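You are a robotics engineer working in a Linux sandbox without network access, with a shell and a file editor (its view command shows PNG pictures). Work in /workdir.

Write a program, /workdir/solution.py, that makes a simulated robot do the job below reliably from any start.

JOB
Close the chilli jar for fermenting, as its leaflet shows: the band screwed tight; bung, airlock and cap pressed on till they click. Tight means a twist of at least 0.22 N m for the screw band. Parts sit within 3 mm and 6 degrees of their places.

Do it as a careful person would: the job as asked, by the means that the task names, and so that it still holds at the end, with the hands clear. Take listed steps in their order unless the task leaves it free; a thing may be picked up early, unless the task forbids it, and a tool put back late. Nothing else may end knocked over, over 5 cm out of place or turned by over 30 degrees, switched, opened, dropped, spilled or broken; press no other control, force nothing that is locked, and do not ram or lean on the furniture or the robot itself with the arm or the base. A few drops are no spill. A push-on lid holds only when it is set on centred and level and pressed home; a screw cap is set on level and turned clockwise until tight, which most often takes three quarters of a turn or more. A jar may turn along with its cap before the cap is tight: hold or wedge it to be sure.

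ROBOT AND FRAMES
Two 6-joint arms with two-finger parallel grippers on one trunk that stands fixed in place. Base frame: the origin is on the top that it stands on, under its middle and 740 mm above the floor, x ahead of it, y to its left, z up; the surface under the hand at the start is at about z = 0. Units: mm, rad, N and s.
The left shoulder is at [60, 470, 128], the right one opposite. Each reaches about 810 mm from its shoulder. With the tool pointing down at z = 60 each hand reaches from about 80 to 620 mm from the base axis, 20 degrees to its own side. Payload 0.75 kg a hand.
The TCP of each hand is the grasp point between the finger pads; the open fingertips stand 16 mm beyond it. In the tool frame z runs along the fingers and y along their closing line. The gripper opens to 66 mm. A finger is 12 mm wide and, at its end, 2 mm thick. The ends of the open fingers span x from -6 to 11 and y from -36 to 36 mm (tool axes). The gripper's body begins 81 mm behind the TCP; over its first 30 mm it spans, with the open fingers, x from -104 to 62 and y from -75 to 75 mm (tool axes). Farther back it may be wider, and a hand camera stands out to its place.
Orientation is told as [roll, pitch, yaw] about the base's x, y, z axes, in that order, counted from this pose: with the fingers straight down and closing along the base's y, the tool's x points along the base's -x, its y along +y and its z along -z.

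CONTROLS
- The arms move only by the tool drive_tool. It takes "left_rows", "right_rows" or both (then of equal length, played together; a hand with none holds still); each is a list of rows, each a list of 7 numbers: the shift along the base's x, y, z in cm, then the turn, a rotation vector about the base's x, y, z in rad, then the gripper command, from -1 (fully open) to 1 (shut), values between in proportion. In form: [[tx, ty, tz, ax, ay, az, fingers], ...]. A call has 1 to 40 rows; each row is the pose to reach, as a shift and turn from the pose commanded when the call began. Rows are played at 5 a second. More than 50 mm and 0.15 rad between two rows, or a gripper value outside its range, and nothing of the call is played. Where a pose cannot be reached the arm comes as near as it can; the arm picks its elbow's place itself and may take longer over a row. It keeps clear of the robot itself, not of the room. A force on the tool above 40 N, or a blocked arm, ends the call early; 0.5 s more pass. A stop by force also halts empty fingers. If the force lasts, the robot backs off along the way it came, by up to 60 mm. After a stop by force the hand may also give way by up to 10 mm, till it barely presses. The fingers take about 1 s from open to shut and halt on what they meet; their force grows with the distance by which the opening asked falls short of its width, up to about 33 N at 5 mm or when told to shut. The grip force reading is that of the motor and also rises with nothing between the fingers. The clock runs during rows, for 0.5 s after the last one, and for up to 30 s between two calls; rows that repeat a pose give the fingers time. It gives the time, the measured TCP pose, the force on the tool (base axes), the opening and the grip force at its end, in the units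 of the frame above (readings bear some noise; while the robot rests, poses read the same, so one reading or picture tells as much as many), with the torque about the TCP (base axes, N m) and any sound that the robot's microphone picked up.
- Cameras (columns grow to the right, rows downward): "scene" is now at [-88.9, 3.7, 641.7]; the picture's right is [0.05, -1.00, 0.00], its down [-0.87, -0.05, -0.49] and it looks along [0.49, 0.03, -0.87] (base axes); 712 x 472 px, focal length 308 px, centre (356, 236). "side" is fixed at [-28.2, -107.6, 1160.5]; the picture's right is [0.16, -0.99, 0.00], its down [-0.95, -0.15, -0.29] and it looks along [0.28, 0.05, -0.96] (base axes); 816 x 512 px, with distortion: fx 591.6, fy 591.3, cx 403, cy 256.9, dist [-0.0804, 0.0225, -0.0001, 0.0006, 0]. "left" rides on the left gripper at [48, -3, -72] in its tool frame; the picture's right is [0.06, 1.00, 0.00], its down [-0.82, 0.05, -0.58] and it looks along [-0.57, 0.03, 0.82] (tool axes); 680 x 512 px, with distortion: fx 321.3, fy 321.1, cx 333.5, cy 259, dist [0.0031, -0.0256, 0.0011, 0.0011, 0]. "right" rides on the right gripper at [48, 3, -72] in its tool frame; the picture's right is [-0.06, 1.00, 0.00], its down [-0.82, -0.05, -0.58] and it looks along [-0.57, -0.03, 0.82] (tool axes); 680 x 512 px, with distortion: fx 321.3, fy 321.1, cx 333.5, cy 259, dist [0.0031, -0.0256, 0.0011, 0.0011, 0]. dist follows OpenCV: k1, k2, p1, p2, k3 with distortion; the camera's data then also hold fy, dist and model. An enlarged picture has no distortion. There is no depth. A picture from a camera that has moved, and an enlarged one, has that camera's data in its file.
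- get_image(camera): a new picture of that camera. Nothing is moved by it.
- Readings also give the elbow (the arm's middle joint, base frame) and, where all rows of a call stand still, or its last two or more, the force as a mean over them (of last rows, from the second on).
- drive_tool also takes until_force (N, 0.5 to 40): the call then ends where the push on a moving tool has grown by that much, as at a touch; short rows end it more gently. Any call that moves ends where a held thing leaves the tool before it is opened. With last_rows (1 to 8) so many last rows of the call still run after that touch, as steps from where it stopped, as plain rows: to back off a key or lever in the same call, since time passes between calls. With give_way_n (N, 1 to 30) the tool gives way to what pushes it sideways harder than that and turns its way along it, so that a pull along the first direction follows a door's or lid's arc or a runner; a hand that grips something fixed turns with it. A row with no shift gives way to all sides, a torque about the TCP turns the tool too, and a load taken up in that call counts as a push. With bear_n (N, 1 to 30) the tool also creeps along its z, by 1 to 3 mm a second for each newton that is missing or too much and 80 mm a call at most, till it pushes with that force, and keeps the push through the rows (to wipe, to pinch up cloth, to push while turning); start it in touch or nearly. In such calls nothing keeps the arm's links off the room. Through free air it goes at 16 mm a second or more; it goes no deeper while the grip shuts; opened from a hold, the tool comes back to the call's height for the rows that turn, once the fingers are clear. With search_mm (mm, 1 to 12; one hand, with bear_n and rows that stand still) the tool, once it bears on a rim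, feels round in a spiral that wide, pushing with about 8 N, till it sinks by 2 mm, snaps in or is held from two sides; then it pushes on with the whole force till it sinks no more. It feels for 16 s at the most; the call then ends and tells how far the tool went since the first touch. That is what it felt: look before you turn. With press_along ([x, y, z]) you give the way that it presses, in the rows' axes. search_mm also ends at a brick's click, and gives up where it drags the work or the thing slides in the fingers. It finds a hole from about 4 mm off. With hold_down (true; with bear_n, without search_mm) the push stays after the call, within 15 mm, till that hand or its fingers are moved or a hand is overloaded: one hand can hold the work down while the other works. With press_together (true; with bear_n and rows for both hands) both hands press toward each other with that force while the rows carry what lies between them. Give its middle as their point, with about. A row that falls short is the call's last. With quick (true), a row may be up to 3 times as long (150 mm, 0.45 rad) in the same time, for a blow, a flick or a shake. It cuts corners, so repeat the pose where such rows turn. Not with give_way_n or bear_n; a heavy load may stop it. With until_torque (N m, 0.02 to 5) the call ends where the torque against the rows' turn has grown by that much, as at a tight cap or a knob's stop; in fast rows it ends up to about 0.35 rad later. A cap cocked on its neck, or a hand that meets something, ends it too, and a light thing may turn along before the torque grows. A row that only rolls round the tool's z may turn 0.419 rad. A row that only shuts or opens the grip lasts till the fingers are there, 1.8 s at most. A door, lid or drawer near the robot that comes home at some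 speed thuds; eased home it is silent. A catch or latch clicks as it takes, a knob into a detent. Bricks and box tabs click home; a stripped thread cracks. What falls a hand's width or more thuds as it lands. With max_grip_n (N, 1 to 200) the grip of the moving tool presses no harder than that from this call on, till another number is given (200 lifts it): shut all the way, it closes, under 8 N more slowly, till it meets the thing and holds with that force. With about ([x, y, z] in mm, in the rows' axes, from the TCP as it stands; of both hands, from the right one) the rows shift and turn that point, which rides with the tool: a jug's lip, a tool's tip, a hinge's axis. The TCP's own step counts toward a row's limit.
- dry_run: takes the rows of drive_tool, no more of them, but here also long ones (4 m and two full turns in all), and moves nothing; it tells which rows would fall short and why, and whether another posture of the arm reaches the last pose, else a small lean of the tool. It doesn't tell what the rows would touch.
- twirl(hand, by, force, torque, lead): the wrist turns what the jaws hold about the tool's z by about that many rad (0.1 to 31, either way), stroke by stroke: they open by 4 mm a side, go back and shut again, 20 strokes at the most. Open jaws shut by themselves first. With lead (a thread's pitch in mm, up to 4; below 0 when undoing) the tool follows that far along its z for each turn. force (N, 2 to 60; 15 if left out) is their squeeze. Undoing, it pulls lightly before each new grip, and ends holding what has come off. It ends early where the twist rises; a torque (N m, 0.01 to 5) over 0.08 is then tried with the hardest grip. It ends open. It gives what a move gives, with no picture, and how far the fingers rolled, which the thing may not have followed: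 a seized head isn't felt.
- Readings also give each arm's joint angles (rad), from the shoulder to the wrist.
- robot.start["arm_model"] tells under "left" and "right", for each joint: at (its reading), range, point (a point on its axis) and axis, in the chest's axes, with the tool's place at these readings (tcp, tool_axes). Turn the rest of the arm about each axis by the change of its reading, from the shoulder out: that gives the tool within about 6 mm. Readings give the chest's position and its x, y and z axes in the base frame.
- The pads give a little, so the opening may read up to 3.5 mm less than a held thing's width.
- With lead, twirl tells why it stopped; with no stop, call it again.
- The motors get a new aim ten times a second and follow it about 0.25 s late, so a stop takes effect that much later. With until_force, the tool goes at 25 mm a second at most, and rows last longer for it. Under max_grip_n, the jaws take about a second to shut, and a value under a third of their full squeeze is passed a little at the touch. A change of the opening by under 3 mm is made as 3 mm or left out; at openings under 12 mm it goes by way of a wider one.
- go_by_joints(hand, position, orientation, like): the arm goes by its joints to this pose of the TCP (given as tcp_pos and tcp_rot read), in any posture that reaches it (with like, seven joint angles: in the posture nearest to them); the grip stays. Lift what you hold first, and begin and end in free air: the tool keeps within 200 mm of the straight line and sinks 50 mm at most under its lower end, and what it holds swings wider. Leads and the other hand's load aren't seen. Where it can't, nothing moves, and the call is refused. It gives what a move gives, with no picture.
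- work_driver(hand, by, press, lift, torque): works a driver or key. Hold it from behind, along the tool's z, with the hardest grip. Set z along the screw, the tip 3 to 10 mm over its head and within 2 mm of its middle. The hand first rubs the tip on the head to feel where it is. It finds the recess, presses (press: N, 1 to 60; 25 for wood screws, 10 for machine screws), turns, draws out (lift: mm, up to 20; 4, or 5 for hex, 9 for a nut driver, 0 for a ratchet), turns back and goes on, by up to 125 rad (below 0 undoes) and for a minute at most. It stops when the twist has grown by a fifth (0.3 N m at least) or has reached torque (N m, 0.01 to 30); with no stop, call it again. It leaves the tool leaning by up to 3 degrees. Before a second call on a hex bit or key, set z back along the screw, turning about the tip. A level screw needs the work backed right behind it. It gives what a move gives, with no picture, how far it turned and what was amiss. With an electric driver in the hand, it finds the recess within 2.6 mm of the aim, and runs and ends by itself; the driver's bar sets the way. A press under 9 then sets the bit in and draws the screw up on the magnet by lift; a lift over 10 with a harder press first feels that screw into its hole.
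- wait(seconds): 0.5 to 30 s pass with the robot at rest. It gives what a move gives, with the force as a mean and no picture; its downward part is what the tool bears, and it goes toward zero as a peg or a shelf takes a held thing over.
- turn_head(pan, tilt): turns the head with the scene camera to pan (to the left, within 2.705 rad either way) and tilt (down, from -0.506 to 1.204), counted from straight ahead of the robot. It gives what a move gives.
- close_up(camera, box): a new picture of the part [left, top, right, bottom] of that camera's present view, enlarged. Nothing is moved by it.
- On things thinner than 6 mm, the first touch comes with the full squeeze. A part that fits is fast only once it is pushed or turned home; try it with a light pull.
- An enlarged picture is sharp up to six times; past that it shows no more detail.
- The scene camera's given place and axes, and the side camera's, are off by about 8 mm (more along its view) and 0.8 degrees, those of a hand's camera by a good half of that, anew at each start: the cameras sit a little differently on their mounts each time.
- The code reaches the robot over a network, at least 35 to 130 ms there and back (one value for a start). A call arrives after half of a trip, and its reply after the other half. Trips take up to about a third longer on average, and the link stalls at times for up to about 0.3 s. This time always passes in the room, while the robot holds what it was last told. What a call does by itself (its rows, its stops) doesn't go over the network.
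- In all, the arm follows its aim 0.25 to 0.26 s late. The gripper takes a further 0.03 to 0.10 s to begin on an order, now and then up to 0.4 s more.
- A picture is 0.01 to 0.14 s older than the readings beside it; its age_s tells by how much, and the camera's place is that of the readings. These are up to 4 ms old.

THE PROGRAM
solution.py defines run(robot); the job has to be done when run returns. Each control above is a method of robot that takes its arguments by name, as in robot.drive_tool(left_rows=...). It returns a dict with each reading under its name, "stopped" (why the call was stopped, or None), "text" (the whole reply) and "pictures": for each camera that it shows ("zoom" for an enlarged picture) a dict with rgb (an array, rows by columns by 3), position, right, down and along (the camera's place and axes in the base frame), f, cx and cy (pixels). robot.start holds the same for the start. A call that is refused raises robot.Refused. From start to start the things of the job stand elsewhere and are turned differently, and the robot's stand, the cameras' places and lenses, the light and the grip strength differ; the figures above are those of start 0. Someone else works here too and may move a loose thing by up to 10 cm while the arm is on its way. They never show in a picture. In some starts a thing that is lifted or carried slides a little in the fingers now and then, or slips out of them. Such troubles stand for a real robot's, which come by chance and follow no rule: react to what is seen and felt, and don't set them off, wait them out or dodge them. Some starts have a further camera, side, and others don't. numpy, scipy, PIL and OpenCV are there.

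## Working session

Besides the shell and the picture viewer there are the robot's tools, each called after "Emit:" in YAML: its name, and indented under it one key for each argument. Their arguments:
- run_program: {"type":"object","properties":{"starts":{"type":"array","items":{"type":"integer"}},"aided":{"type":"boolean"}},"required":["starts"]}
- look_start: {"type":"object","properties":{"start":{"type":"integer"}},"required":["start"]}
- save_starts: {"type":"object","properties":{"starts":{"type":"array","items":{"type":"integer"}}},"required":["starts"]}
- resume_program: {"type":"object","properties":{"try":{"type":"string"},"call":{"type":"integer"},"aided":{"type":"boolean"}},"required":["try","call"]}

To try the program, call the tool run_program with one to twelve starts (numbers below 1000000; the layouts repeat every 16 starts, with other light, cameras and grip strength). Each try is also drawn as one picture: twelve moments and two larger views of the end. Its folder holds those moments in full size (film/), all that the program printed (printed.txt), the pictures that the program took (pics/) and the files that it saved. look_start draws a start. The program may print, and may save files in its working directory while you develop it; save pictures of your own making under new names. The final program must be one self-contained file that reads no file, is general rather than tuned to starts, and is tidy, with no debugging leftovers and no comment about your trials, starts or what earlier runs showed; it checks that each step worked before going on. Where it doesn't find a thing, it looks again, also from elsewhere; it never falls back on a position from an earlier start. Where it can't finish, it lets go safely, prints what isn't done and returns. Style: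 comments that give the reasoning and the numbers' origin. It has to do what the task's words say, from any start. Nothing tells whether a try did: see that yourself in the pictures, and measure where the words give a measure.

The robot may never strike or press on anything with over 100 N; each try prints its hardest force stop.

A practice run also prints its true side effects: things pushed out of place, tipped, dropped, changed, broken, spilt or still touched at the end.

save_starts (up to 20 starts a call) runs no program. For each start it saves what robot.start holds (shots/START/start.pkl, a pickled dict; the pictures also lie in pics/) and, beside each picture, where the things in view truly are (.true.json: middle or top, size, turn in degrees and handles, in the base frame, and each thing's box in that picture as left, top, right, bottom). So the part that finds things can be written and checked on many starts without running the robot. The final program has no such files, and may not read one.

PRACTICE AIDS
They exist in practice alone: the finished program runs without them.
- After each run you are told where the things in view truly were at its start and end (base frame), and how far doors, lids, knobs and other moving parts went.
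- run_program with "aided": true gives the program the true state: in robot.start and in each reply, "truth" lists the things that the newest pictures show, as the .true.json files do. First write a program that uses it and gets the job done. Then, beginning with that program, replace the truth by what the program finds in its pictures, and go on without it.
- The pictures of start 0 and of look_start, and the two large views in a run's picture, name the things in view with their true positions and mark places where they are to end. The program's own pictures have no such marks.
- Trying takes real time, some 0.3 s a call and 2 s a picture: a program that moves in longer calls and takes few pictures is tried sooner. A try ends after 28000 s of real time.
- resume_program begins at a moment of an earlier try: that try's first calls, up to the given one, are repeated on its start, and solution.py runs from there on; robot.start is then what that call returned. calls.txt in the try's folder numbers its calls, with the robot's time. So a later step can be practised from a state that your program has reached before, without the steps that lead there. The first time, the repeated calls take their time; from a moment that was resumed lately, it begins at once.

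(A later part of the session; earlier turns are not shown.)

```bash
cd /workdir && cat src/i_job.py
```

```text
# ---------------------------------------------------------------- the job

class Job(Hands):
    PITCH = 4 / (2 * np.pi)  # the band sinks by 4 mm a turn

    def __init__(self, robot):
        super().__init__(robot)
        self.twists = []  # what the wrist has read at each step of tightening the band
        self.tilt = np.zeros(3)  # the lean that sets both fingertips on the band

    def look_round(self):
        self.bench.take_stock(self.head_views(TILES))
        for arm in self.arms:
            self.persist(self.calibrate, arm)
        for thing in self.bench.things.values():
            try:
                if thing.pose is None or not self.inspect(thing):
                    self.find(thing)
            except Trouble:
                self.recover()  # it is sought again when its turn comes

    # ---- planning

    def seating(self, thing, grasp):
        """Cost and tool pose for seating the part, held so."""
        part, bench = thing.part, self.bench
        if angle(grasp.hold[:3, 2], -Z) > np.radians(part.lean + 12) or grasp.width != part.width or bench.jar.pose is None:
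            return np.inf, None
        if grasp.hold[0, 2] < -0.45:  # the hand's camera would hang underneath, and not see the jar
            return np.inf, None
        goals = shifted(SPINS, bench.jar.pose[:3, 3] + Z * part.seat)
        return self.placing(grasp, goals, part.rim - part.seat + 45, bench.room(thing, bench.jar, *bench.fitted()))

    def direct(self, thing, grasps):
        """Cost and grasp of the best way straight to the seat; (inf, None) if there is none."""
        options = [(grasp.cost + self.seating(thing, grasp)[0], grasp) for grasp in grasps]
        return min([(np.inf, None), *options], key=lambda option: option[0])

    def staging(self, thing, grasps):
        """Grasp, tool pose and resting pose for setting the part down where it can be taken better.

        That hands it over to the other arm, or turns it: by a quarter each time, as the tool
        leans one way to pick it up and the other way to set it down.
        """
        room, options = self.bench.room(thing), []
        for spot, gap in self.bench.free_spots(thing):
            ways = []
            for axis in directions([slope for slope in thing.slopes if slope < 2], 8):
                rest = thing.shape.resting(axis, spot)
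                for grasp in grasps:
                    if abs(angle(grasp.hold[:3, 2], -Z) - angle(axis, Z)) < 1:
                        cost, tool = self.placing(grasp, rest @ (SPINS if axis[2] > 0.9 else SPINS[::12]), 35, room)
                        ways.append((grasp.cost + cost + 4 * angle(axis, Z) + 30 / gap, grasp, tool, rest))
            # For each way of resting only the best grasp counts, and only the three best ways are followed up.
            ways = {id(way[3]): way for way in sorted(ways, key=lambda way: -way[0]) if way[0] < np.inf}
            for cost, *way in sorted(ways.values(), key=lambda way: way[0])[:3]:
                # Where the next grasp cannot reach the seat yet, a spot near the jar is the best way on.
                onward = self.direct(thing, self.grasps(thing, way[2]))[0]
                options.append((cost + min(onward, 50 + norm(spot - self.bench.jar.former) / 30), *way))
        if not options:
            if not any(arm.held for arm in self.arms):
                self.bench.doubt(thing)
            raise Trouble('neither hand can bring the %s nearer to its seat' % thing.name)
        return min(options, key=lambda option: option[0])[1:]

    def sweep(self, arm, tool, pivot):
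        """The tool pose from which the wrist has its longest clear turn clockwise, and that turn."""
        rolls = np.arange(2.9, -2.95, -0.1)
        tools = turned(tool, np.outer(rolls - self.survey.joints(arm.side, tool)[5], Z), pivot)
        room = self.bench.room(self.bench.jar, *self.bench.fitted())
        clear = room.clearance(arm, self.survey.joints(arm.side, tools), Arm.WIDEST) > 8
        lengths = [np.argmin([*clear[k:], False]) for k in range(len(clear))]
        if max(lengths) < 6:
            raise Trouble('there is no room to turn the band')
        return tools[np.argmax(lengths)], 0.1 * (max(lengths) - 1)

    def tips_on(self, thing):
        """The arm and the tool pose that set both fingertips on the top of a part on the jar."""
        top = thing.pose[:3, 3] + Z * thing.shape.height
        room, options = self.bench.room(self.bench.jar, *self.bench.fitted()), []
        for arm, lean in itertools.product(self.arms, (0,) if thing.name == 'band' else (0, -0.25, 0.25, -0.5, 0.5)):
            R = rot(Y * lean) @ DOWNWARD
            # A leaning fingertip touches with its lower corner; on the band the tool turns about its own axis.
            touch = TIP * Z if thing.name == 'band' else TIP - X * 5.2 * np.sign(lean)
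            tools = shifted(SPINS, top) @ pose(R, -R @ touch)
            cost, tool = self.cheapest(arm, [tools, shifted(tools, Z * 35)], Arm.WIDEST, room)
            options.append((cost + 4 * abs(lean) + norm((arm.tool - tool)[:3, 3]) / 200, arm, tool))
        cost, arm, tool = min(options, key=lambda option: option[0])
        if cost == np.inf:
            raise Trouble('neither hand reaches the top of the jar')
        return arm, tool

    # ---- setting a part on

    def aim(self, arm, rim):
        """Measure the held part and the jar in one picture; return the middle of the rim that it goes onto."""
        thing, jar = arm.held, self.bench.jar
        view = arm.look(np.vstack([thing.corners(arm.tool @ arm.hold, 4), jar.corners()[8:]]))
        if not self.see_hold(arm, view):
            raise Trouble('the %s is not seen in the fingers' % thing.name)
        if in_view(view, jar.shape, jar.pose) < 0.27:  # the part hides it; the last measure stands
            return rim
        return apply(self.measure(view, jar), Z[None] * thing.part.rim)[0]

    def set_on(self, arm, tool):
        """Carry the part over its seat, centre it by eye, and lower it till it rests there."""
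        thing, part = arm.held, arm.held.part
        if thing.name == 'band':
            tool, stroke = self.sweep(arm, tool, self.bench.jar.pose[:3, 3])
        # The first look is from a little aside, or the part would hide the rim.
        aside = -unit(tool[:3, 0] * [1, 1, 0]) * 18
        self.travel(arm, self.aligned(arm, tool, self.bench.jar.pose[:3, 3] + Z * (part.rim + 45) + aside))
        rim = self.bench.jar.pose[:3, 3] + Z * part.rim
        for height in (18, 7):
            rim = self.aim(arm, rim)
            arm.go(self.aligned(arm, tool, rim + Z * height), height / 9)
        rim = rim + thing.bias
        arm.go(self.aligned(arm, tool, rim + Z * 3), 0.8)
        goal = self.aligned(arm, tool, rim - Z * (part.rim - part.seat))
        if thing.name == 'float':
            # The fingers do not fit into the airlock: they stop at its rim, and the float slides in.
            goal = shifted(goal, Z * (rim[2] + 1 - apply(goal, finger_section(arm.width, 0))[:, 2].min()))
        left = arm.lower(goal)
        # The arm is true to about 1 mm, the fits are closer. The soft seal may hang on the lip without being felt.
        for radius in (1.5, 2.5):
            if left > part.loose + 2 or (thing.name, radius) == ('seal', 1.5):
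                arm.nestle(goal, radius)
                left = arm.lower(goal)
        if left > part.loose + 5:
            if thing.name == 'band':
                # The side that hangs on the seal tips the hand by some 0.3 N m; the next aim is 1 mm that way.
                thing.bias += 4 * np.cross(Z, arm.torque)
            raise Trouble('the %s has met the rim' % thing.name)
        if thing.name == 'band':
            # The first stroke is made in the grip, which keeps the band level while its thread takes.
            for turn in np.linspace(0, stroke, 6)[1:]:
                arm.demand(arm.bear(turned(goal, -Z * turn, rim), 6, self.PITCH * stroke / 5))
            left = arm.tool[2, 3] - goal[2, 3]
        self.bench.seat(thing, max(left, 0) if part.tips else 0)
        self.let_go(arm)

    def centre(self, thing):
        """The weight lies off the middle under the jar's neck: fingers that close about the jar's axis push it there."""
        jar = self.bench.jar
        aside = unit((thing.pose - jar.pose)[:3, 3] * [1, 1, 0])
        knob = jar.pose[:3, 3] + Z * (thing.top - 5)
        tools = shifted(SPINS[np.abs(SPINS[:, :3, 1] @ aside) > 0.9], knob) @ pose(DOWNWARD, -DOWNWARD @ TIP)
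        cost, tool, arm = min(((*self.cheapest(arm, [tools, shifted(tools, Z * 35)], 26, self.bench.room(jar, thing)), arm)
                               for arm in self.arms), key=lambda each: each[0])
        if cost == np.inf:
            raise Trouble('neither hand reaches into the jar')
        self.use(arm)
        self.travel(arm, shifted(tool, Z * 35))
        there = apply(self.measure(arm.look(jar.corners()[8:]), jar), Z[None] * knob[2])[0]
        tool = shifted(tool, (there - knob) * [1, 1, 0])
        arm.open_to(26)  # the fingers then clear the neck by 2 mm
        arm.go(shifted(tool, Z * 14), 0.8)
        arm.lower(tool)
        arm.squeeze(5)
        arm.span = thing.part.width
        self.bench.seat(thing, 0)
        self.let_go(arm)

    # ---- making it fast

    def check_seat(self, thing, arm, tool):
        """Look at the part from over the jar; return the tool pose moved to where its top truly is."""
        bench, top = self.bench, thing.pose[:3, 3] + Z * thing.shape.height
        self.use(arm)
        self.travel(arm, shifted(tool, Z * 35))
        arm.open_to(Arm.WIDEST)
        view = arm.look(np.vstack([thing.corners(margin=10), bench.jar.corners()[8:]]))
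        jar = self.measure(view, bench.jar)
        clicked = thing.name in PUSH_FITS and self.is_fast(thing)  # that tells more surely than a picture
        if not clicked and not bench.on_jar(view, thing, jar, 0.2):
            thing.former = bench.jar.former
            bench.forget(thing)
        if thing.proud is None:
            raise Trouble('the %s is not in its seat' % thing.name)
        return shifted(tool, (apply(jar, Z[None] * top[2])[0] - top) * [1, 1, 0])

    def is_fast(self, thing):
        """Whether the band is tight, or as many push fits hold as there are on the jar."""
        if thing.name == 'band':
            return self.twist(2) > 0.22
        due = sum(other.name in PUSH_FITS for other in self.bench.fitted())
        return thing.name not in PUSH_FITS or sum(arm.clicks for arm in self.arms) >= due

    def press(self, thing, arm):
        """Press ever harder till it clicks, and no harder: the fits below could be prised loose.

        The robot stops itself at 40 N, and its friction reads as some 5 N.
        """
        tool = arm.tool
        for force in range(6, 35, 2):
            if not self.is_fast(thing) and arm.force[2] < 35:
                arm.demand(arm.bear(tool, force))
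                log('press', force, arm.tool[2, 3] - tool[2, 3])

    def tighten(self, thing, arm, tool, stroke):
        """One stroke on the band's top face, under a push that also keeps the jar from turning along.

        The jar's foot holds some 0.014 N m for each newton, so 28 to 33 N, short of the robot's own stop
        at 40 N, are good for well over the 0.22 N m asked; beyond that the jar slips, which spares
        the thread.
        """
        top, turn, push = apply(tool, TIP[None] * Z)[0], 0, 28
        arm.bear(turned(tool, self.tilt, top), 15)
        # A jar that slips also wanders off under the hand; then the hand is centred anew.
        while turn < stroke - 0.25 and arm.miss(tool)[0] < 3.5 and not self.is_fast(thing):
            if self.twist(1) < 0.1:
                # One fingertip alone would push the jar aside, so the hand gives way to the moment that rocks it.
                self.tilt = np.clip(self.tilt + 0.008 * arm.tool[:3, 0] * (arm.torque @ arm.tool[:3, 0]), -0.04, 0.04)
                turn += 0.25
            else:
                turn, push = turn + 0.12, min(push + 2, 33)
            push -= max(arm.force[2] - 35, 0)
            arm.demand(arm.bear(turned(turned(tool, -Z * turn, top), self.tilt, top), push))
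            self.twists.append(arm.torque[2])
            log('twist', round(turn, 2), arm.torque[2], round(arm.tool[2, 3] - tool[2, 3] + thing.proud, 1), round(arm.miss(tool)[0], 1), arm.force[2], round(push, 1), round(arm.torque @ arm.tool[:3, 0], 2), (self.tilt * 1000).round())

    def twist(self, count):
        """The mean of the highest readings, less that of the freely turning band, which takes in the wrist's friction."""
        return np.mean(sorted(self.twists)[-count:]) - min(np.median(self.twists), 0.2) if self.twists else 0

    def finish(self, thing):
        """See that the part is in its seat, and make it fast there if it is not yet."""
        arm, tool = self.tips_on(thing)
        if self.is_fast(thing):
            self.check_seat(thing, arm, tool)
            thing.home = True
            return
        if thing.name == 'band':
            tool, stroke = self.sweep(arm, tool, tool[:3, 3])
        tool = self.check_seat(thing, arm, tool)
        arm.open_to(thing.part.tips)
        arm.go(shifted(tool, Z * 12), 2)
        arm.go(shifted(tool, Z * 6), 0.8)
        arm.lower(shifted(tool, -Z * (thing.proud + 1)), 2)
        if thing.name == 'band':
            self.tighten(thing, arm, tool, stroke)
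        else:
            self.press(thing, arm)
        left = arm.tool[2, 3] - tool[2, 3] + thing.proud
        log('LEFT', left)
        arm.relax()
        arm.go(shifted(arm.tool, Z * 35), 5)
        self.bench.seat(thing, 0 if self.is_fast(thing) and left < 2 else max(left, 0))
        if thing.name in PUSH_FITS and not self.is_fast(thing):
            raise Trouble('the %s has not clicked, or a fit below it has come loose' % thing.name)
        if thing.name == 'band' and self.is_fast(thing) and left > 3.5:  # the arm reads heights to about 2 mm
            self.twists.clear()
            raise Trouble('the band has jammed above its seat')

    # ---- the order of things

    def next_step(self, thing):
        """Take the part one step on from wherever it is; return whether it is home."""
        if thing.pose is None:
            self.find(thing)
        arm = next((arm for arm in self.arms if arm.held), None)
        if arm:
            cost, tool = self.seating(thing, arm.grasp)
            if cost < np.inf and arm.fumbles < 3:
                self.set_on(arm, tool)
            else:
                self.lay_down(arm)
        elif thing.proud is not None:
            self.finish(thing)
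        elif thing.aloft and thing.top < self.bench.jar.shape.height:
            self.centre(thing)
        else:
            grasps = list(self.grasps(thing, thing.pose))
            self.pick(thing, self.direct(thing, grasps)[1] or self.staging(thing, grasps)[0])
        return thing.home

    def lay_down(self, arm):
        self.put_down(arm, *self.staging(arm.held, [arm.grasp])[1:])

    def persist(self, step, subject):
        """Repeat a step till it says that it is done. A part takes five to twenty; the rest are for mishaps."""
        troubles = []
        for _ in range(50):
            try:
                if self.bench.jar.pose is None:
                    self.find(self.bench.jar)
                if step(subject):
                    return
            except Trouble as trouble:
                troubles.append(trouble)
                self.recover()
                if len(troubles) == 12:
                    raise
        raise Trouble('fifty steps did not bring it home')

    def withdraw(self, arm):
        """Lay down what is still held, and take the hand away."""
        for _ in range(4):
            try:
                if arm.held:
                    self.lay_down(arm)
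                return self.park(arm)
            except Trouble:
                self.recover()


def run(robot):
    job = Job(robot)
    parts = [job.bench.things[name] for name in PARTS]
    try:
        job.look_round()
        for thing in parts:
            job.persist(job.next_step, thing)
    except Trouble as trouble:
        print('Not done: %s (%s).' % (', '.join(thing.name for thing in parts if not thing.home), trouble))
    for arm in job.arms:
        job.withdraw(arm)
```

```bash
cd /workdir && for s in 137 138; do echo == $s; awk '/^STEP cap/{p=1} p' runs/054_start$s/log.txt | cut -c1-220 | head -70; done
```

```text
== 137
STEP cap t 808.6 cpu 58
PICK cap left cost 2.8 lean 10 at [175. -85.  -0.] [0. 0. 1.] q [ 1.38  0.74  1.14 -0.01  1.05  0.11]
  #513 t810 l n2 [0. 0. 0.]  p [285.9, 141.8, 225.1] F [-1.1, 0.8, -0.8] T [-0.04, -0.07, 0.06] w 65.9 0.1
  #514 t813 l n8 [ -68.33 -158.31    5.6 ]  p [218.2, -13.3, 225.6] F [-2.6, 7.8, -3.3] T [0.12, -0.01, -0.08] w 65.9 0.1
  #515 t814 l n6 [-52.99 -56.61  -5.8 ]  p [166.1, -69.9, 219.7] F [-3.8, 14.3, -6.4] T [-0.09, 0.01, -0.11] w 65.9 0.1
  #517 t817 l n7 [   1.59  -11.2  -133.99]  p [169.1, -82.9, 89.5] F [1.0, -0.8, 3.0] T [0.12, 0.03, -0.09] w 65.9 0.0
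  v518 cap sup 0.68 sh 1.00 at [174.7 -85.   -0.3] ax [-0.4  0.  57.3] d [-0.5 -0.6  0.2]
  v518 cap like 0.92
  #519 t818 l n4 [  1.13  -3.99 -40.54]  p [169.5, -85.9, 49.3] F [0.4, -0.8, 3.7] T [0.12, 0.02, -0.04] w 65.9 0.1
  #520 t819 l n2 [-0.22 -4.59  6.61]  p [168.7, -86.7, 50.6] F [-2.1, 11.4, -0.2] T [-0.11, 0.04, 0.01] w 65.9 0.1
  v521 cap sup 0.68 sh 1.00 at [175.  -85.3  -0.7] ax [-0.2 -0.  57.3] d [-0.  -0.3 -0.7]
  v521 cap like 0.92
  v521 cap sup 0.41 sh 1.00 at [174.9 -85.3  11.2] ax [  0.2   0.1 -57.3] d [ 0.1 -0.4 -0.9]
  #522 t821 l n2 [0. 0. 0.]  p [168.8, -87.5, 50.8] F [-2.1, 12.4, 0.7] T [-0.05, -0.05, -0.05] w 58.7 0.0
  #523 t822 l n2 [  4.15  -0.08 -17.61]  p [169.9, -91.1, 38.5] F [-0.3, -1.2, 3.4] T [0.17, -0.07, 0.03] w 58.7 0.0
  #524 t823 l n2 [-1.3   1.8  -1.01]  p [171.0, -88.6, 36.0] F [0.3, -0.1, 3.0] T [-0.13, -0.01, -0.02] w 58.7 0.1
  #525 t824 l n2 [-1.04 -7.23 15.13]  p [169.8, -90.9, 37.8] F [-0.7, 3.8, -2.1] T [-0.08, -0.1, 0.04] w 58.7 0.0
  #526 t825 l n2 [-0.34  5.15 -4.57]  p [170.2, -89.2, 35.9] F [3.2, -10.3, -0.3] T [-0.01, 0.06, 0.06] w 58.7 0.0
  #527 t826 l n2 [ 0.27 -3.2   5.01]  p [171.0, -89.7, 38.2] F [1.3, -4.0, -1.2] T [0.1, 0.11, 0.11] w 58.7 0.0
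  #528 t827 l n2 [ -1.32   2.09 -25.9 ]  p [170.2, -91.5, 26.5] F [0.0, -1.4, 2.6] T [0.13, -0.04, -0.06] w 58.7 0.1
  #529 t828 l n2 [ 2.2  -5.35  0.95]  p [170.5, -94.1, 22.8] F [-2.5, 12.2, 0.1] T [-0.1, 0.01, -0.09] w 58.7 0.1
  #530 t829 l n2 [-0.05  3.79  4.47]  p [171.1, -91.4, 17.3] F [3.7, -13.6, -2.1] T [0.04, 0.1, -0.06] w 58.7 0.0
  #531 t830 l n2 [ 1.61 -4.14 10.  ]  p [171.1, -91.2, 20.2] F [0.6, -1.1, -5.1] T [-0.09, -0.12, -0.03] w 58.7 0.0
  #532 t831 l n2 [ 0.29 -1.51  2.35]  p [169.9, -93.2, 23.6] F [-0.4, -5.2, -3.5] T [0.13, -0.06, 0.05] w 58.7 0.1
  #533 t832 l n2 [-0.21  4.3  -6.19]  p [171.6, -91.6, 22.4] F [1.7, -8.1, -2.7] T [-0.1, 0.03, -0.06] w 58.7 0.1
  #534 t833 l n6 [-1.49 -2.   -7.73]  p [171.5, -92.3, 22.3] F [-0.8, 5.7, -0.6] T [-0.1, -0.08, -0.01] w 58.7 0.1
  #535 t835 l n6 [-0.09 -2.11  2.44]  p [171.2, -93.7, 24.0] F [0.2, 6.3, -0.8] T [0.07, -0.02, -0.07] w 58.7 0.0
LOWER [ 0.3 -0.9  3. ]
  #536 t837 l n4 [0. 0. 0.] {'max_grip_n': 20} p [171.2, -94.0, 24.2] F [-0.6, 4.8, 0.3] T [0.14, 0.0, -0.03] w 38.2 16.2
  #537 t839 l n6 [ 0.12 -0.78 48.19]  p [171.4, -94.8, 59.9] F [0.2, -3.6, -4.2] T [-0.11, -0.11, -0.01] w 38.2 16.2
CHECKPOINT 537 call 537
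STEP cap t 839.0 cpu 58
SETON cap q [ 1.    0.    1.69 -0.08  1.26  0.53]
  #538 t842 l n13 [106.69 166.62 181.52]  p [279.0, 62.1, 254.0] F [5.8, -9.4, 4.7] T [0.11, 0.12, -0.07] w 38.2 16.3
  #539 t844 l n6 [21.85 73.44 -7.47]  p [299.2, 135.6, 249.3] F [4.5, -7.9, 3.7] T [0.11, 0.13, -0.08] w 38.2 15.6
  v540 cap sup 0.72 sh 0.80 at [298.  144.6 224.4] ax [-0.1 -0.5 57.3] d [-1.5  0.8 -3.5]
  v540 cap sup 0.28 sh 0.74 at [294.8 145.9 233.7] ax [-3.   1.3 57.2] d [ 0.4  0.1 -1.3]
  v540 cap sup 0.32 sh 0.76 at [295.6 144.9 230.1] ax [-0.8  1.5 57.3] d [-0.  -0.5 -2. ]
  v540 cap sup 0.71 sh 0.80 at [298.  144.6 224.5] ax [-0.  -0.5 57.3] d [ 2.3 -1.2 -3.2]
  v540 cap sup 0.72 sh 0.80 at [298.  144.6 224.4] ax [-0.1 -0.5 57.3] d [ 0.7 -0.6 -0.8]
  v540 cap sup 0.72 sh 0.80 at [298.1 144.5 224.3] ax [-0.1 -0.4 57.3] d [-1.   0.3  1.3]
  v540 cap sup 0.72 sh 0.80 at [298.1 144.5 224.3] ax [-0.2 -0.4 57.3] d [-2.7  1.6  3.3]
  v540 cap sup 0.34 sh 0.87 at [301.6 142.5 220.4] ax [-0.1  0.2 57.3] d [ 1.2 -0.1  4. ]
HOLD cap True d [2.4 0.  3.2] tilt 0.1 w 38.2
  v540 jar sup 0.51 sh 0.69 at [285.7 152.8   0.1] ax [ 0.3  0.1 57.3] d [-0.8  0.3 -0.4]
  v540 jar like 0.68
AIM [286.8 153.2 181.1] mark [285.9 152.7  -0. ]
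  #541 t846 l n3 [-14.38   5.87 -25.51]  p [287.8, 145.1, 225.3] F [5.1, -6.6, 3.0] T [0.13, 0.0, -0.08] w 38.2 15.9
  v542 cap sup 0.71 sh 0.80 at [286.6 153.3 200. ] ax [-0.2  0.5 57.3] d [-0.1 -0.2  0. ]
  v542 cap sup 0.26 sh 0.74 at [283.6 155.5 209.5] ax [-4.   0.9 57.1] d [-0.2  0.1  0.2]
  v542 cap sup 0.70 sh 0.80 at [286.5 153.4 200.1] ax [-0.1  0.4 57.3] d [ 2.3 -1.1 -5.6]
  v542 cap sup 0.71 sh 0.80 at [286.5 153.4 200.1] ax [-0.1  0.4 57.3] d [ 1.5 -0.8 -2.4]
  v542 cap sup 0.71 sh 0.80 at [286.6 153.3 200. ] ax [-0.2  0.5 57.3] d [-0.1 -0.2  0. ]
  v542 cap sup 0.71 sh 0.80 at [286.6 153.3 200. ] ax [-0.2  0.5 57.3] d [-1.8  1.   2.1]
  v542 cap sup 0.71 sh 0.80 at [286.6 153.3 199.9] ax [-0.2  0.6 57.3] d [-3.6  2.5  3.8]
  v542 cap sup 0.35 sh 0.87 at [290.2 151.4 196.1] ax [-0.5  0.6 57.3] d [-2.   0.8  2.4]
HOLD cap True d [-0. -0.  0.] tilt 0.1 w 38.2
  v542 jar sup 0.54 sh 0.76 at [286.1 152.7   0. ] ax [ 0.1  0.1 57.3] d [-0.1  0.1 -0.2]
  v542 jar like 0.66
AIM [286.3 152.9 181. ] mark [286.  152.7   0. ]
  #543 t848 l n2 [  0.91  -2.17 -18.71]  p [286.9, 144.1, 214.3] F [1.6, 0.6, 2.5] T [0.13, 0.06, -0.04] w 38.2 16.4
  #544 t849 l n2 [ 0.53 -0.23 -4.92]  p [287.5, 143.6, 209.7] F [1.3, -0.5, 3.0] T [0.11, 0.1, -0.07] w 38.2 16.4
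  #545 t851 l n6 [ 0.14  0.44 -4.02]  p [287.5, 143.3, 205.8] F [0.4, 0.4, 3.8] T [0.08, 0.12, -0.02] w 38.2 16.2
  #546 t852 l n6 [ 0.14  0.36 -2.58]  p [288.2, 143.4, 204.5] F [1.3, -1.2, 7.2] T [0.25, 0.11, 0.0] w 38.2 16.6
  #547 t854 l n6 [-0.52 -0.29 -1.07]  p [287.8, 143.9, 201.5] F [0.7, 1.6, 3.2] T [0.15, 0.01, -0.05] w 38.2 16.5
  #548 t856 l n6 [-0.01  0.03 -2.36]  p [287.6, 144.0, 198.7] F [1.2, -2.0, 4.7] T [0.21, 0.0, -0.1] w 38.2 15.9
  #549 t858 l n6 [ 0.87  0.54 -0.28]  p [287.8, 143.8, 198.5] F [0.7, -1.4, 7.4] T [0.21, -0.01, -0.06] w 38.2 16.3
  #550 t860 l n6 [-0.13  0.66 -1.04]  p [287.8, 143.9, 198.5] F [1.1, -0.9, 5.1] T [0.04, -0.04, 0.05] w 38.2 16.4
LOWER [ 0.4 -0.   0.6]
  #551 t861 l n5 [ 1.24 -1.2   5.95]  p [287.8, 144.2, 198.6] F [-1.5, 2.3, -1.7] T [-0.1, -0.06, 0.03] w 38.2 15.9
== 138
STEP cap t 807.1 cpu 72
PICK cap left cost 1.8 lean 0 at [246.  25.  -0.] [0. 0. 1.] q [ 1.2   0.58  1.44 -0.05  1.11 -0.09]
  #509 t809 l n2 [0. 0. 0.]  p [351.9, 142.1, 222.1] F [0.4, 0.1, 2.4] T [0.08, 0.04, -0.08] w 66.1 0.0
  #510 t811 l n8 [-106.56 -124.87   -4.4 ]  p [245.1, 17.7, 214.4] F [-4.3, 11.6, -4.9] T [-0.09, 0.02, -0.13] w 66.1 0.1
  v511 jar sup 0.59 sh 0.82 at [346.5 146.6   0.2] ax [ 0.5  0.4 57.3] d [-1.4 -1.1 -0.1]
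  v511 cap sup 0.74 sh 0.60 at [245.8  25.    0.1] ax [ 0.2 -0.1 57.3] d [-0.1 -0.   0.3]
  v511 jar like 0.70
  #512 t814 l n7 [   5.98    3.44 -131.43]  p [248.9, 18.9, 88.7] F [0.5, -1.5, 4.1] T [0.13, 0.01, -0.11] w 66.1 0.0
  v513 cap sup 0.56 sh 1.00 at [246.   24.8  -0.1] ax [-0.5  1.  57.3] d [-0.3 -0.4  0.1]
  v513 cap like 0.95
  #514 t815 l n4 [ -4.37  -0.73 -41.96]  p [248.1, 20.7, 47.2] F [1.8, -1.9, 3.1] T [0.13, 0.02, -0.07] w 66.1 0.0
  #515 t816 l n2 [-1.41 -2.67  8.89]  p [245.6, 19.8, 44.6] F [3.1, -6.6, -1.6] T [-0.08, -0.05, 0.09] w 66.1 0.1
  #516 t817 l n2 [ 5.73 -2.2   7.51]  p [246.2, 18.5, 48.2] F [-0.8, 0.9, -4.4] T [-0.06, -0.07, 0.07] w 66.1 0.0
  v517 cap sup 0.63 sh 1.00 at [246.3  25.1  -1. ] ax [-0.3 -0.3 57.3] d [ 0.1  0.  -0.8]
  v517 cap like 0.91
  v517 cap sup 0.40 sh 1.00 at [246.1  25.1  10.8] ax [  0.3   0.2 -57.3] d [ 0.1 -0.2 -1.1]
  #518 t819 l n2 [0. 0. 0.]  p [246.4, 18.2, 48.7] F [-0.3, 0.3, -3.3] T [-0.09, -0.06, 0.08] w 57.1 0.1
  #519 t820 l n2 [ -1.11   4.15 -25.64]  p [246.7, 18.2, 36.3] F [0.6, -2.1, 1.9] T [0.12, -0.01, 0.09] w 57.1 0.0
  #520 t821 l n2 [ 1.66 -2.16  1.7 ]  p [247.8, 19.9, 34.4] F [-3.7, 9.7, 0.8] T [-0.08, 0.01, 0.02] w 57.1 0.2
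  #521 t822 l n2 [-5.17 -2.81 -1.  ]  p [246.7, 19.2, 33.8] F [-2.5, 9.5, 1.0] T [0.08, -0.06, -0.08] w 57.1 0.1
  #522 t823 l n2 [ -1.16   4.1  -14.86]  p [246.1, 19.2, 22.7] F [0.3, 0.3, 1.1] T [0.03, -0.05, -0.1] w 57.1 0.0
  #523 t824 l n2 [ 2.95  1.24 -4.46]  p [245.6, 18.7, 18.7] F [0.6, -2.1, 2.9] T [0.11, -0.01, -0.05] w 57.1 0.2
  #524 t825 l n2 [ 2.13 -2.98  3.73]  p [245.7, 20.0, 17.5] F [-4.0, 8.5, 0.7] T [-0.05, -0.09, -0.02] w 57.1 0.0
  #525 t826 l n2 [ 0.94 -3.27  8.6 ]  p [246.4, 17.5, 17.9] F [-0.6, 0.7, -1.8] T [0.09, -0.05, 0.08] w 57.1 0.0
  #526 t826 l n2 [-2.45  7.11 -4.  ]  p [246.2, 20.5, 16.6] F [3.0, -8.8, -2.8] T [-0.09, 0.02, 0.06] w 57.1 0.0
  #527 t828 l n2 [-0.66 -6.63  5.97]  p [245.8, 21.0, 16.9] F [0.0, -0.7, -3.8] T [-0.06, -0.02, 0.07] w 57.1 0.0
LOWER [-0.5  1.7  0.1]
  #528 t830 l n4 [0. 0. 0.] {'max_grip_n': 20} p [246.4, 19.5, 19.5] F [-1.3, 1.1, -0.4] T [-0.03, -0.01, -0.04] w 37.8 19.3
  #529 t831 l n4 [ 0.67 -0.72 37.85]  p [246.4, 17.7, 52.9] F [-1.2, -0.4, -3.9] T [-0.05, -0.05, 0.09] w 37.8 18.5
CHECKPOINT 529 call 529
STEP cap t 831.0 cpu 74
SETON cap q [ 0.86  0.26  1.35 -0.05  1.51 -0.16]
  #530 t834 l n10 [ 59.73  57.41 174.58]  p [310.2, 64.9, 235.1] F [7.0, -12.1, 4.8] T [-0.07, -0.1, 0.12] w 37.8 18.9
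  #531 t835 l n6 [50.15 60.92  8.33]  p [359.7, 126.3, 243.7] F [7.0, -10.5, 3.9] T [0.01, 0.06, 0.12] w 37.8 18.7
  v532 cap sup 0.63 sh 0.81 at [357.1 131.2 223.7] ax [-0.9  0.2 57.3] d [ 1.  -1.1 -2.4]
  v532 cap sup 0.25 sh 0.78 at [352.  136.6 233.1] ax [-1.8  0.1 57.3] d [0.1 0.  0.3]
  v532 cap sup 0.30 sh 0.72 at [353.3 133.4 230. ] ax [ 5.3 -2.7 57. ] d [ 0.5 -1.1 -0.8]
  v532 cap sup 0.62 sh 0.80 at [357.1 131.2 223.7] ax [-0.9  0.2 57.3] d [ 2.5 -2.9 -4.4]
  v532 cap sup 0.63 sh 0.80 at [357.2 131.2 223.7] ax [-1.   0.2 57.3] d [ 0.6 -1.  -2.6]
  v532 cap sup 0.63 sh 0.81 at [357.2 131.2 223.6] ax [-1.   0.2 57.3] d [ 0.1 -0.1  0.2]
  v532 cap sup 0.63 sh 0.81 at [357.2 131.2 223.5] ax [-1.   0.3 57.3] d [-0.5  1.1  2.8]
  v532 cap sup 0.63 sh 0.81 at [357.2 131.1 223.5] ax [-1.   0.4 57.3] d [-1.4  3.   4.8]
HOLD cap True d [-1.7  0.6  2.5] tilt 0.8 w 37.8
  v532 jar sup 0.48 sh 0.97 at [346.1 146.7   0.1] ax [ 0.5  0.2 57.3] d [-0.8 -0.3  0.4]
  v532 jar like 0.74
AIM [347.8 147.2 181.1] mark [347.1 146.9  -0. ]
  #533 t838 l n4 [ -8.42  15.5  -24.62]  p [349.5, 142.6, 221.1] F [4.3, -7.3, 2.2] T [-0.01, -0.1, 0.1] w 37.8 18.5
  v534 cap sup 0.63 sh 0.80 at [346.8 146.6 200.8] ax [-0.1  0.5 57.3] d [-0.1 -0.1 -0. ]
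  v534 cap sup 0.30 sh 0.76 at [344.7 149.6 205.7] ax [ 0.8 -1.  57.3] d [ 0.9 -1.6 -2.1]
  v534 cap sup 0.63 sh 0.80 at [346.7 146.6 200.9] ax [-0.   0.4 57.3] d [ 1.7 -2.8 -4.8]
  v534 cap sup 0.63 sh 0.80 at [346.7 146.6 200.9] ax [-0.1  0.4 57.3] d [ 0.5 -0.9 -2.8]
  v534 cap sup 0.63 sh 0.80 at [346.8 146.6 200.8] ax [-0.1  0.5 57.3] d [-0.1 -0.1 -0. ]
  v534 cap sup 0.63 sh 0.80 at [346.8 146.5 200.8] ax [-0.2  0.5 57.3] d [-0.7  1.   2.7]
  v534 cap sup 0.30 sh 0.88 at [348.6 143.6 196.4] ax [-0.2  2.1 57.3] d [0.  0.2 0.2]
  v534 cap sup 0.29 sh 0.89 at [348.8 143.4 196. ] ax [-0.8  2.6 57.2] d [-0.8  1.5  2.2]
HOLD cap True d [ 0.1 -0.  -0.1] tilt 0.2 w 37.8
  v534 jar sup 0.54 sh 0.66 at [347.9 147.1   0. ] ax [-0.2 -0.2 57.3] d [-0.   0.3 -0.3]
  v534 jar like 0.70
AIM [347.3 146.5 181. ] mark [347.3 146.9  -0. ]
  #535 t840 l n2 [ -0.22  -3.29 -20.13]  p [350.8, 143.1, 209.3] F [0.6, -0.6, 3.1] T [0.01, 0.07, 0.09] w 37.8 19.0
  #536 t840 l n2 [-0.88  1.36  2.46]  p [350.2, 142.6, 204.9] F [6.9, -6.7, 2.8] T [0.12, 0.06, 0.0] w 37.8 19.3
  #537 t842 l n6 [ 0.46  0.54 -3.96]  p [350.0, 143.0, 199.8] F [7.1, -8.3, 2.7] T [0.02, 0.08, -0.06] w 37.8 19.2
  #538 t844 l n6 [ 0.03 -0.14 -5.13]  p [350.0, 143.0, 195.1] F [7.3, -7.9, 1.8] T [0.09, 0.09, -0.08] w 37.8 19.3
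  #539 t846 l n6 [-0.25 -0.51 -3.89]  p [350.0, 143.0, 193.8] F [6.6, -5.8, 5.6] T [0.08, 0.15, -0.03] w 37.8 19.3
  #540 t848 l n6 [ 0.52 -0.94 -6.45]  p [350.2, 143.0, 193.7] F [2.1, -1.9, 6.6] T [0.07, 0.18, -0.09] w 37.8 18.5
  #541 t849 l n6 [ 1.34 -1.58  4.55]  p [350.0, 143.4, 193.8] F [-5.6, 6.5, -2.8] T [-0.15, -0.05, 0.07] w 37.8 18.9
LOWER [-0.3  0.4  0.9]
  #542 t851 l n5 [-0.55  2.37  2.37]  p [350.7, 142.5, 194.2] F [5.6, -7.1, 6.2] T [0.09, 0.17, -0.07] w 37.8 19.1
  #543 t852 l n2 [0. 0. 0.]  p [350.4, 142.8, 194.2] F [1.5, -3.6, 1.2] T [-0.02, -0.09, -0.03] w 46.8 0.1 heard: snap heard=snap
  #544 t854 l n4 [ 1.15 -0.99 38.91]  p [349.3, 143.9, 233.7] F [-6.9, 7.4, -5.3] T [-0.05, -0.01, -0.05] w 46.8 0.1
```

```bash
cd /workdir && cat src/e_arm.py
```

```text
# ---------------------------------------------------------------- moving one arm

def tool_reading(reply, side):
    axes = Rotation.from_euler('xyz', reply[side + '_tcp_rot']).as_matrix() @ DOWNWARD
    return pose(axes, np.array(reply[side + '_tcp_pos']))


Grasp = namedtuple('Grasp', 'cost arm hold width tool')  # hold: the part's pose in the tool frame


class Arm:
    """Moves the true tool along true paths, through joints that stick."""

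    # A joint follows its aim only once the aim leads by this much (found by stepping to and fro).
    STICTION = np.array([4.5, 8.5, 7.5, 2.0, 2.5, 4.0]) / 1000
    DROOP = np.array([0, 14, 11, 0, 0, 0]) / 1000  # and gravity holds it this far past its aim
    STIFFNESS = np.array([43, 265, 227, 10, 37, 10.4])  # N m per rad between a joint and its aim
    WIDEST = 66.0

    def __init__(self, robot, side, survey):
        self.robot, self.side, self.survey, self.chain = robot, side, survey, survey.chains[side]
        self.lead = np.zeros(6)  # how far each joint's aim is ahead of it, within its stiction
        self.strain = np.zeros(6)  # and how much farther, while the tool pushes on something
        self.q = self.chain.solve(tool_reading(robot.start, side))
        self.grip, self.gripped = -1.0, 0.0  # the gripper's command, and its opening when it last took hold
        self.held, self.hold = None, None  # the thing in the fingers, and its pose in the tool frame
        self.span = 0.0  # its width there, unsqueezed
        self.clicks = 0  # push fits heard to take, less those heard to come loose again
        self.fumbles, self.mishaps = 0, []  # mishaps in this hold, and the joint angles of all so far
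        self.note(robot.start)

    @property
    def tool(self):
        return self.survey.tool(self.side, self.q)

    @property
    def grasp(self):
        return Grasp(0, self, self.hold, self.span, self.tool)

    @property
    def load(self):
        """The held thing as balls in the tool frame."""
        return np.c_[self.held.corners(self.hold), np.full(16, 2.0)] if self.held else np.zeros((0, 4))

    @property
    def empty(self):
        """Fingers that have lost their thing close; on a soft one they only creep by a little."""
        return self.width < 0.5 * self.gripped

    def note_joints(self, q):
        self.lead = np.clip(self.lead - (q - self.q), -self.STICTION, self.STICTION)
        self.q = q

    def note(self, reply):
        self.note_joints(self.chain.solve(tool_reading(reply, self.side)))
        self.width = reply[self.side + '_grip_width']
        self.force = np.array(reply.get(self.side + '_mean force', reply[self.side + '_wrist_force']))
        self.torque = np.array(reply[self.side + '_torque'])
        heard = str(reply.get('heard'))
        self.clicks += heard.count('click') + heard.count('snap') - heard.count('pop')

    def drive(self, rows, **options):
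        """rows: shifts in mm and rotation vectors."""
        rows = [[*map(float, row[:3] / 10), *map(float, row[3:]), float(self.grip)] for row in np.array(rows, float)]
        try:
            reply = self.robot.drive_tool(**{self.side + '_rows': rows}, **options)
        except self.robot.Refused as refusal:
            reply = {**self.robot.wait(seconds=0.5), 'stopped': str(refusal)}
        self.note(reply)
        return reply

    def play(self, path, push=None, **options):
        """Run through these joint angles, one a row, with each aim leading its joint's motion.

        With push (a force), the aims are set off as far as the joints will give under that force,
        so that the tool presses that way and no other.
        """
        start, lead, aims = self.q, self.lead, []
        origin = self.chain.tool(start + lead + self.strain - self.DROOP)
        strain = np.zeros(6) if push is None else self.levers() @ push / self.STIFFNESS
        for k, (q, step) in enumerate(zip(path, np.diff([start, *path], axis=0) + (strain - self.strain) / len(path))):
            lead = lead + (np.sign(step) * self.STICTION - lead) * np.minimum(np.abs(step) / 0.0008, 1) ** 2
            aims.append(q + lead + self.strain + (strain - self.strain) * (k + 1) / len(path) - self.DROOP)
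        aim, aims = aims[-1], self.chain.tool(aims + aims[-1:])
        self.lead = lead + path[-1] - start  # note() takes off what the joints really did
        reply = self.drive(np.c_[aims[:, :3, 3] - origin[:3, 3], rotvec(aims[:, :3, :3] @ origin[:3, :3].T)], **options)
        # A joint that has come along is at the edge of its stiction, whatever the sums say.
        dragged = (np.abs(self.q - start) > 0.004) & (np.abs(lead) > 0.99 * self.STICTION)
        self.lead = np.where(dragged, lead, self.lead)
        self.strain = np.zeros(6) if push is None or reply['stopped'] else aim + self.DROOP - self.q - self.lead
        return reply

    def levers(self):
        """How far the TCP moves for each joint, in metres per rad."""
        return (self.chain.tool(self.q + 1e-4 * np.eye(6)) - self.chain.tool(self.q))[:, :3, 3] * 10

    def spaced(self, corners, pace):
        """Joint angles along a polyline, at most pace mm and 0.1 rad of the tool's motion apart."""
        fine = np.vstack([np.linspace(a, b, 30) for a, b in zip(corners, corners[1:])])
        T = self.chain.tool(fine)
        turns = norm(rotvec(T[1:, :3, :3] @ np.swapaxes(T[:-1, :3, :3], 1, 2)), axis=1)
        rows = np.r_[0, np.cumsum(np.maximum(norm(np.diff(T[:, :3, 3], axis=0), axis=1) / pace, turns / 0.1) + 1e-9)]
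        n = int(rows[-1]) + 1
        # The first and last rows are half as long, for a soft start and stop.
        marks = np.r_[(np.arange(n) + 0.5) * rows[-1] / n, rows[-1]]
        return np.stack([np.interp(marks, rows, joint) for joint in fine.T], 1)

    def travel(self, corners):
        """Go through free air. A call lands some 4 % of its length off, so a long way ends with a short call."""
        path = self.spaced([self.q, *corners], 35)
        ends = [*range(20, len(path) - 4, 20), *([len(path) - 3] if len(path) > 6 else [])]
        for piece in np.split(path, ends):
            self.demand(self.play(self.spaced([self.q, piece[0]], 25)[:-1].tolist() + piece.tolist()))

    def glide(self, T, pace=15.0, **options):
        """One straight move of the true tool to the pose T."""
        here = self.tool
        shift, turn = T[:3, 3] - here[:3, 3], rotvec(T[:3, :3] @ here[:3, :3].T)
        n = int(max(norm(shift) / pace, norm(turn) / 0.08, 4 * ('push' in options or self.strain.any()))) + 1
        share = np.arange(1, n + 1)[:, None] / n
        poses = pose(rot(share * turn) @ here[:3, :3], here[:3, 3] + share * shift)
        return self.play(self.survey.joints(self.side, poses), **options)

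    def miss(self, T):
        """How far the tool is from T: sideways and in height (mm), and turned (rad)."""
        off = T[:3, 3] - self.tool[:3, 3]
        return norm(off[:2]), abs(off[2]), norm(rotvec(T[:3, :3] @ self.tool[:3, :3].T))

    def go(self, T, within=2.0, pace=15.0):
        for _ in range(5):
            self.demand(self.glide(T, pace))
            sideways, height, turn = self.miss(T)
            if sideways < within and height < within + 0.5 and turn < 0.01 + 0.005 * within:
                return
        if max(sideways, height) > within + 3:
            raise Trouble('the %s arm does not get to its pose' % self.side)

    def lower(self, T, push=0.0):
        """Sink to T from above, 4 mm at a time, so that a touch stays gentle; return the height that is left."""
        heights = [self.tool[2, 3] - T[2, 3]]
        while heights[-1] > 0.6 and (len(heights) < 3 or heights[-3] - heights[-1] > 1):
            self.demand(self.glide(shifted(T, Z * max(heights[-1] - 4, 0)), 5, push=-Z * push))
            heights.append(self.tool[2, 3] - T[2, 3])
        return heights[-1]

    def nestle(self, T, radius):
        """Circle twice about T under a light push, so that a part that rests on an edge slips in."""
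        turns = np.linspace(0, 4 * np.pi, 19)[1:]
        around = spin(Z, turns)[..., 0] * radius * np.minimum(np.minimum(turns, turns[-1] - turns) / 2, 1)[:, None]
        height = max(self.tool[2, 3] - T[2, 3] - 2, 0)
        self.demand(self.play(self.survey.joints(self.side, shifted(T, around + Z * height)), -Z * 2))

    def bear(self, T, push, drop=0.4):
        """Push down with this force; the tool keeps to T but for its height, which is the work's."""
        return self.glide(shifted(T, Z * (self.tool[2, 3] - T[2, 3] - drop)), 4, push=-Z * push)

    def relax(self):
        """Bring each aim back to its joint; a strained arm would spring aside when the fingers open."""
        if self.strain.any():
            origin, aim = self.chain.tool(np.array([self.q + self.lead + self.strain, self.q]) - self.DROOP)
            self.lead, self.strain = np.zeros(6), np.zeros(6)
            self.drive(np.outer([0.25, 0.5, 0.75, 1, 1], np.r_[(aim - origin)[:3, 3], rotvec(aim[:3, :3] @ origin[:3, :3].T)]))

    def demand(self, reply):
        if self.held and self.empty:
            raise Trouble('the %s has left the fingers' % self.held.name)
        if reply['stopped']:
            raise Trouble('the %s arm was stopped: %s' % (self.side, reply['stopped']))

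    def open_to(self, width):
        self.grip = np.clip(1 - 2 * width / self.WIDEST, -1, 1)
        return self.drive(np.zeros((2, 6)))

    def squeeze(self, force):
        self.grip = 1.0
        self.drive(np.zeros((4, 6)), max_grip_n=force)
        self.gripped = self.width

    def look(self, points=None):
        """A picture from this hand; an enlarged one if there are points to frame."""
        if points is None:
            picture = self.robot.get_image(camera=self.side)['pictures'][self.side]
        else:
            lens = self.robot.start['pictures'][self.side]
            local = apply(inv(self.survey.camera(self.side, self.q)), points)
            box = frame_box(lens, [lens['cx'], lens['cy']] + lens['f'] * local[:, :2] / np.maximum(local[:, 2:], 1))
            picture = self.robot.close_up(camera=self.side, box=box)['pictures']['zoom']
        self.note_joints(self.chain.solve(camera_pose(picture) @ inv(self.survey.mounts[self.side])))
        view = View(picture, self.side, self.q)
        view.pose = self.survey.camera(self.side, self.q)
        Fingers(self.width).cover(view, self.tool)
        return view


def frame_box(lens, pixels):
    """A box of the picture's own proportions around these pixels, enlarging five times at most."""
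    size = np.array(lens['rgb'].shape[1::-1])
    low, high = np.clip(pixels.min(0), 0, size), np.clip(pixels.max(0), 0, size)
    half = np.clip(((high - low) / size).max(), 0.2, 1) * size / 2
    middle = np.clip((low + high) / 2, half, size - half)
    return [int(v) for v in (*(middle - half), *(middle + half))]
```

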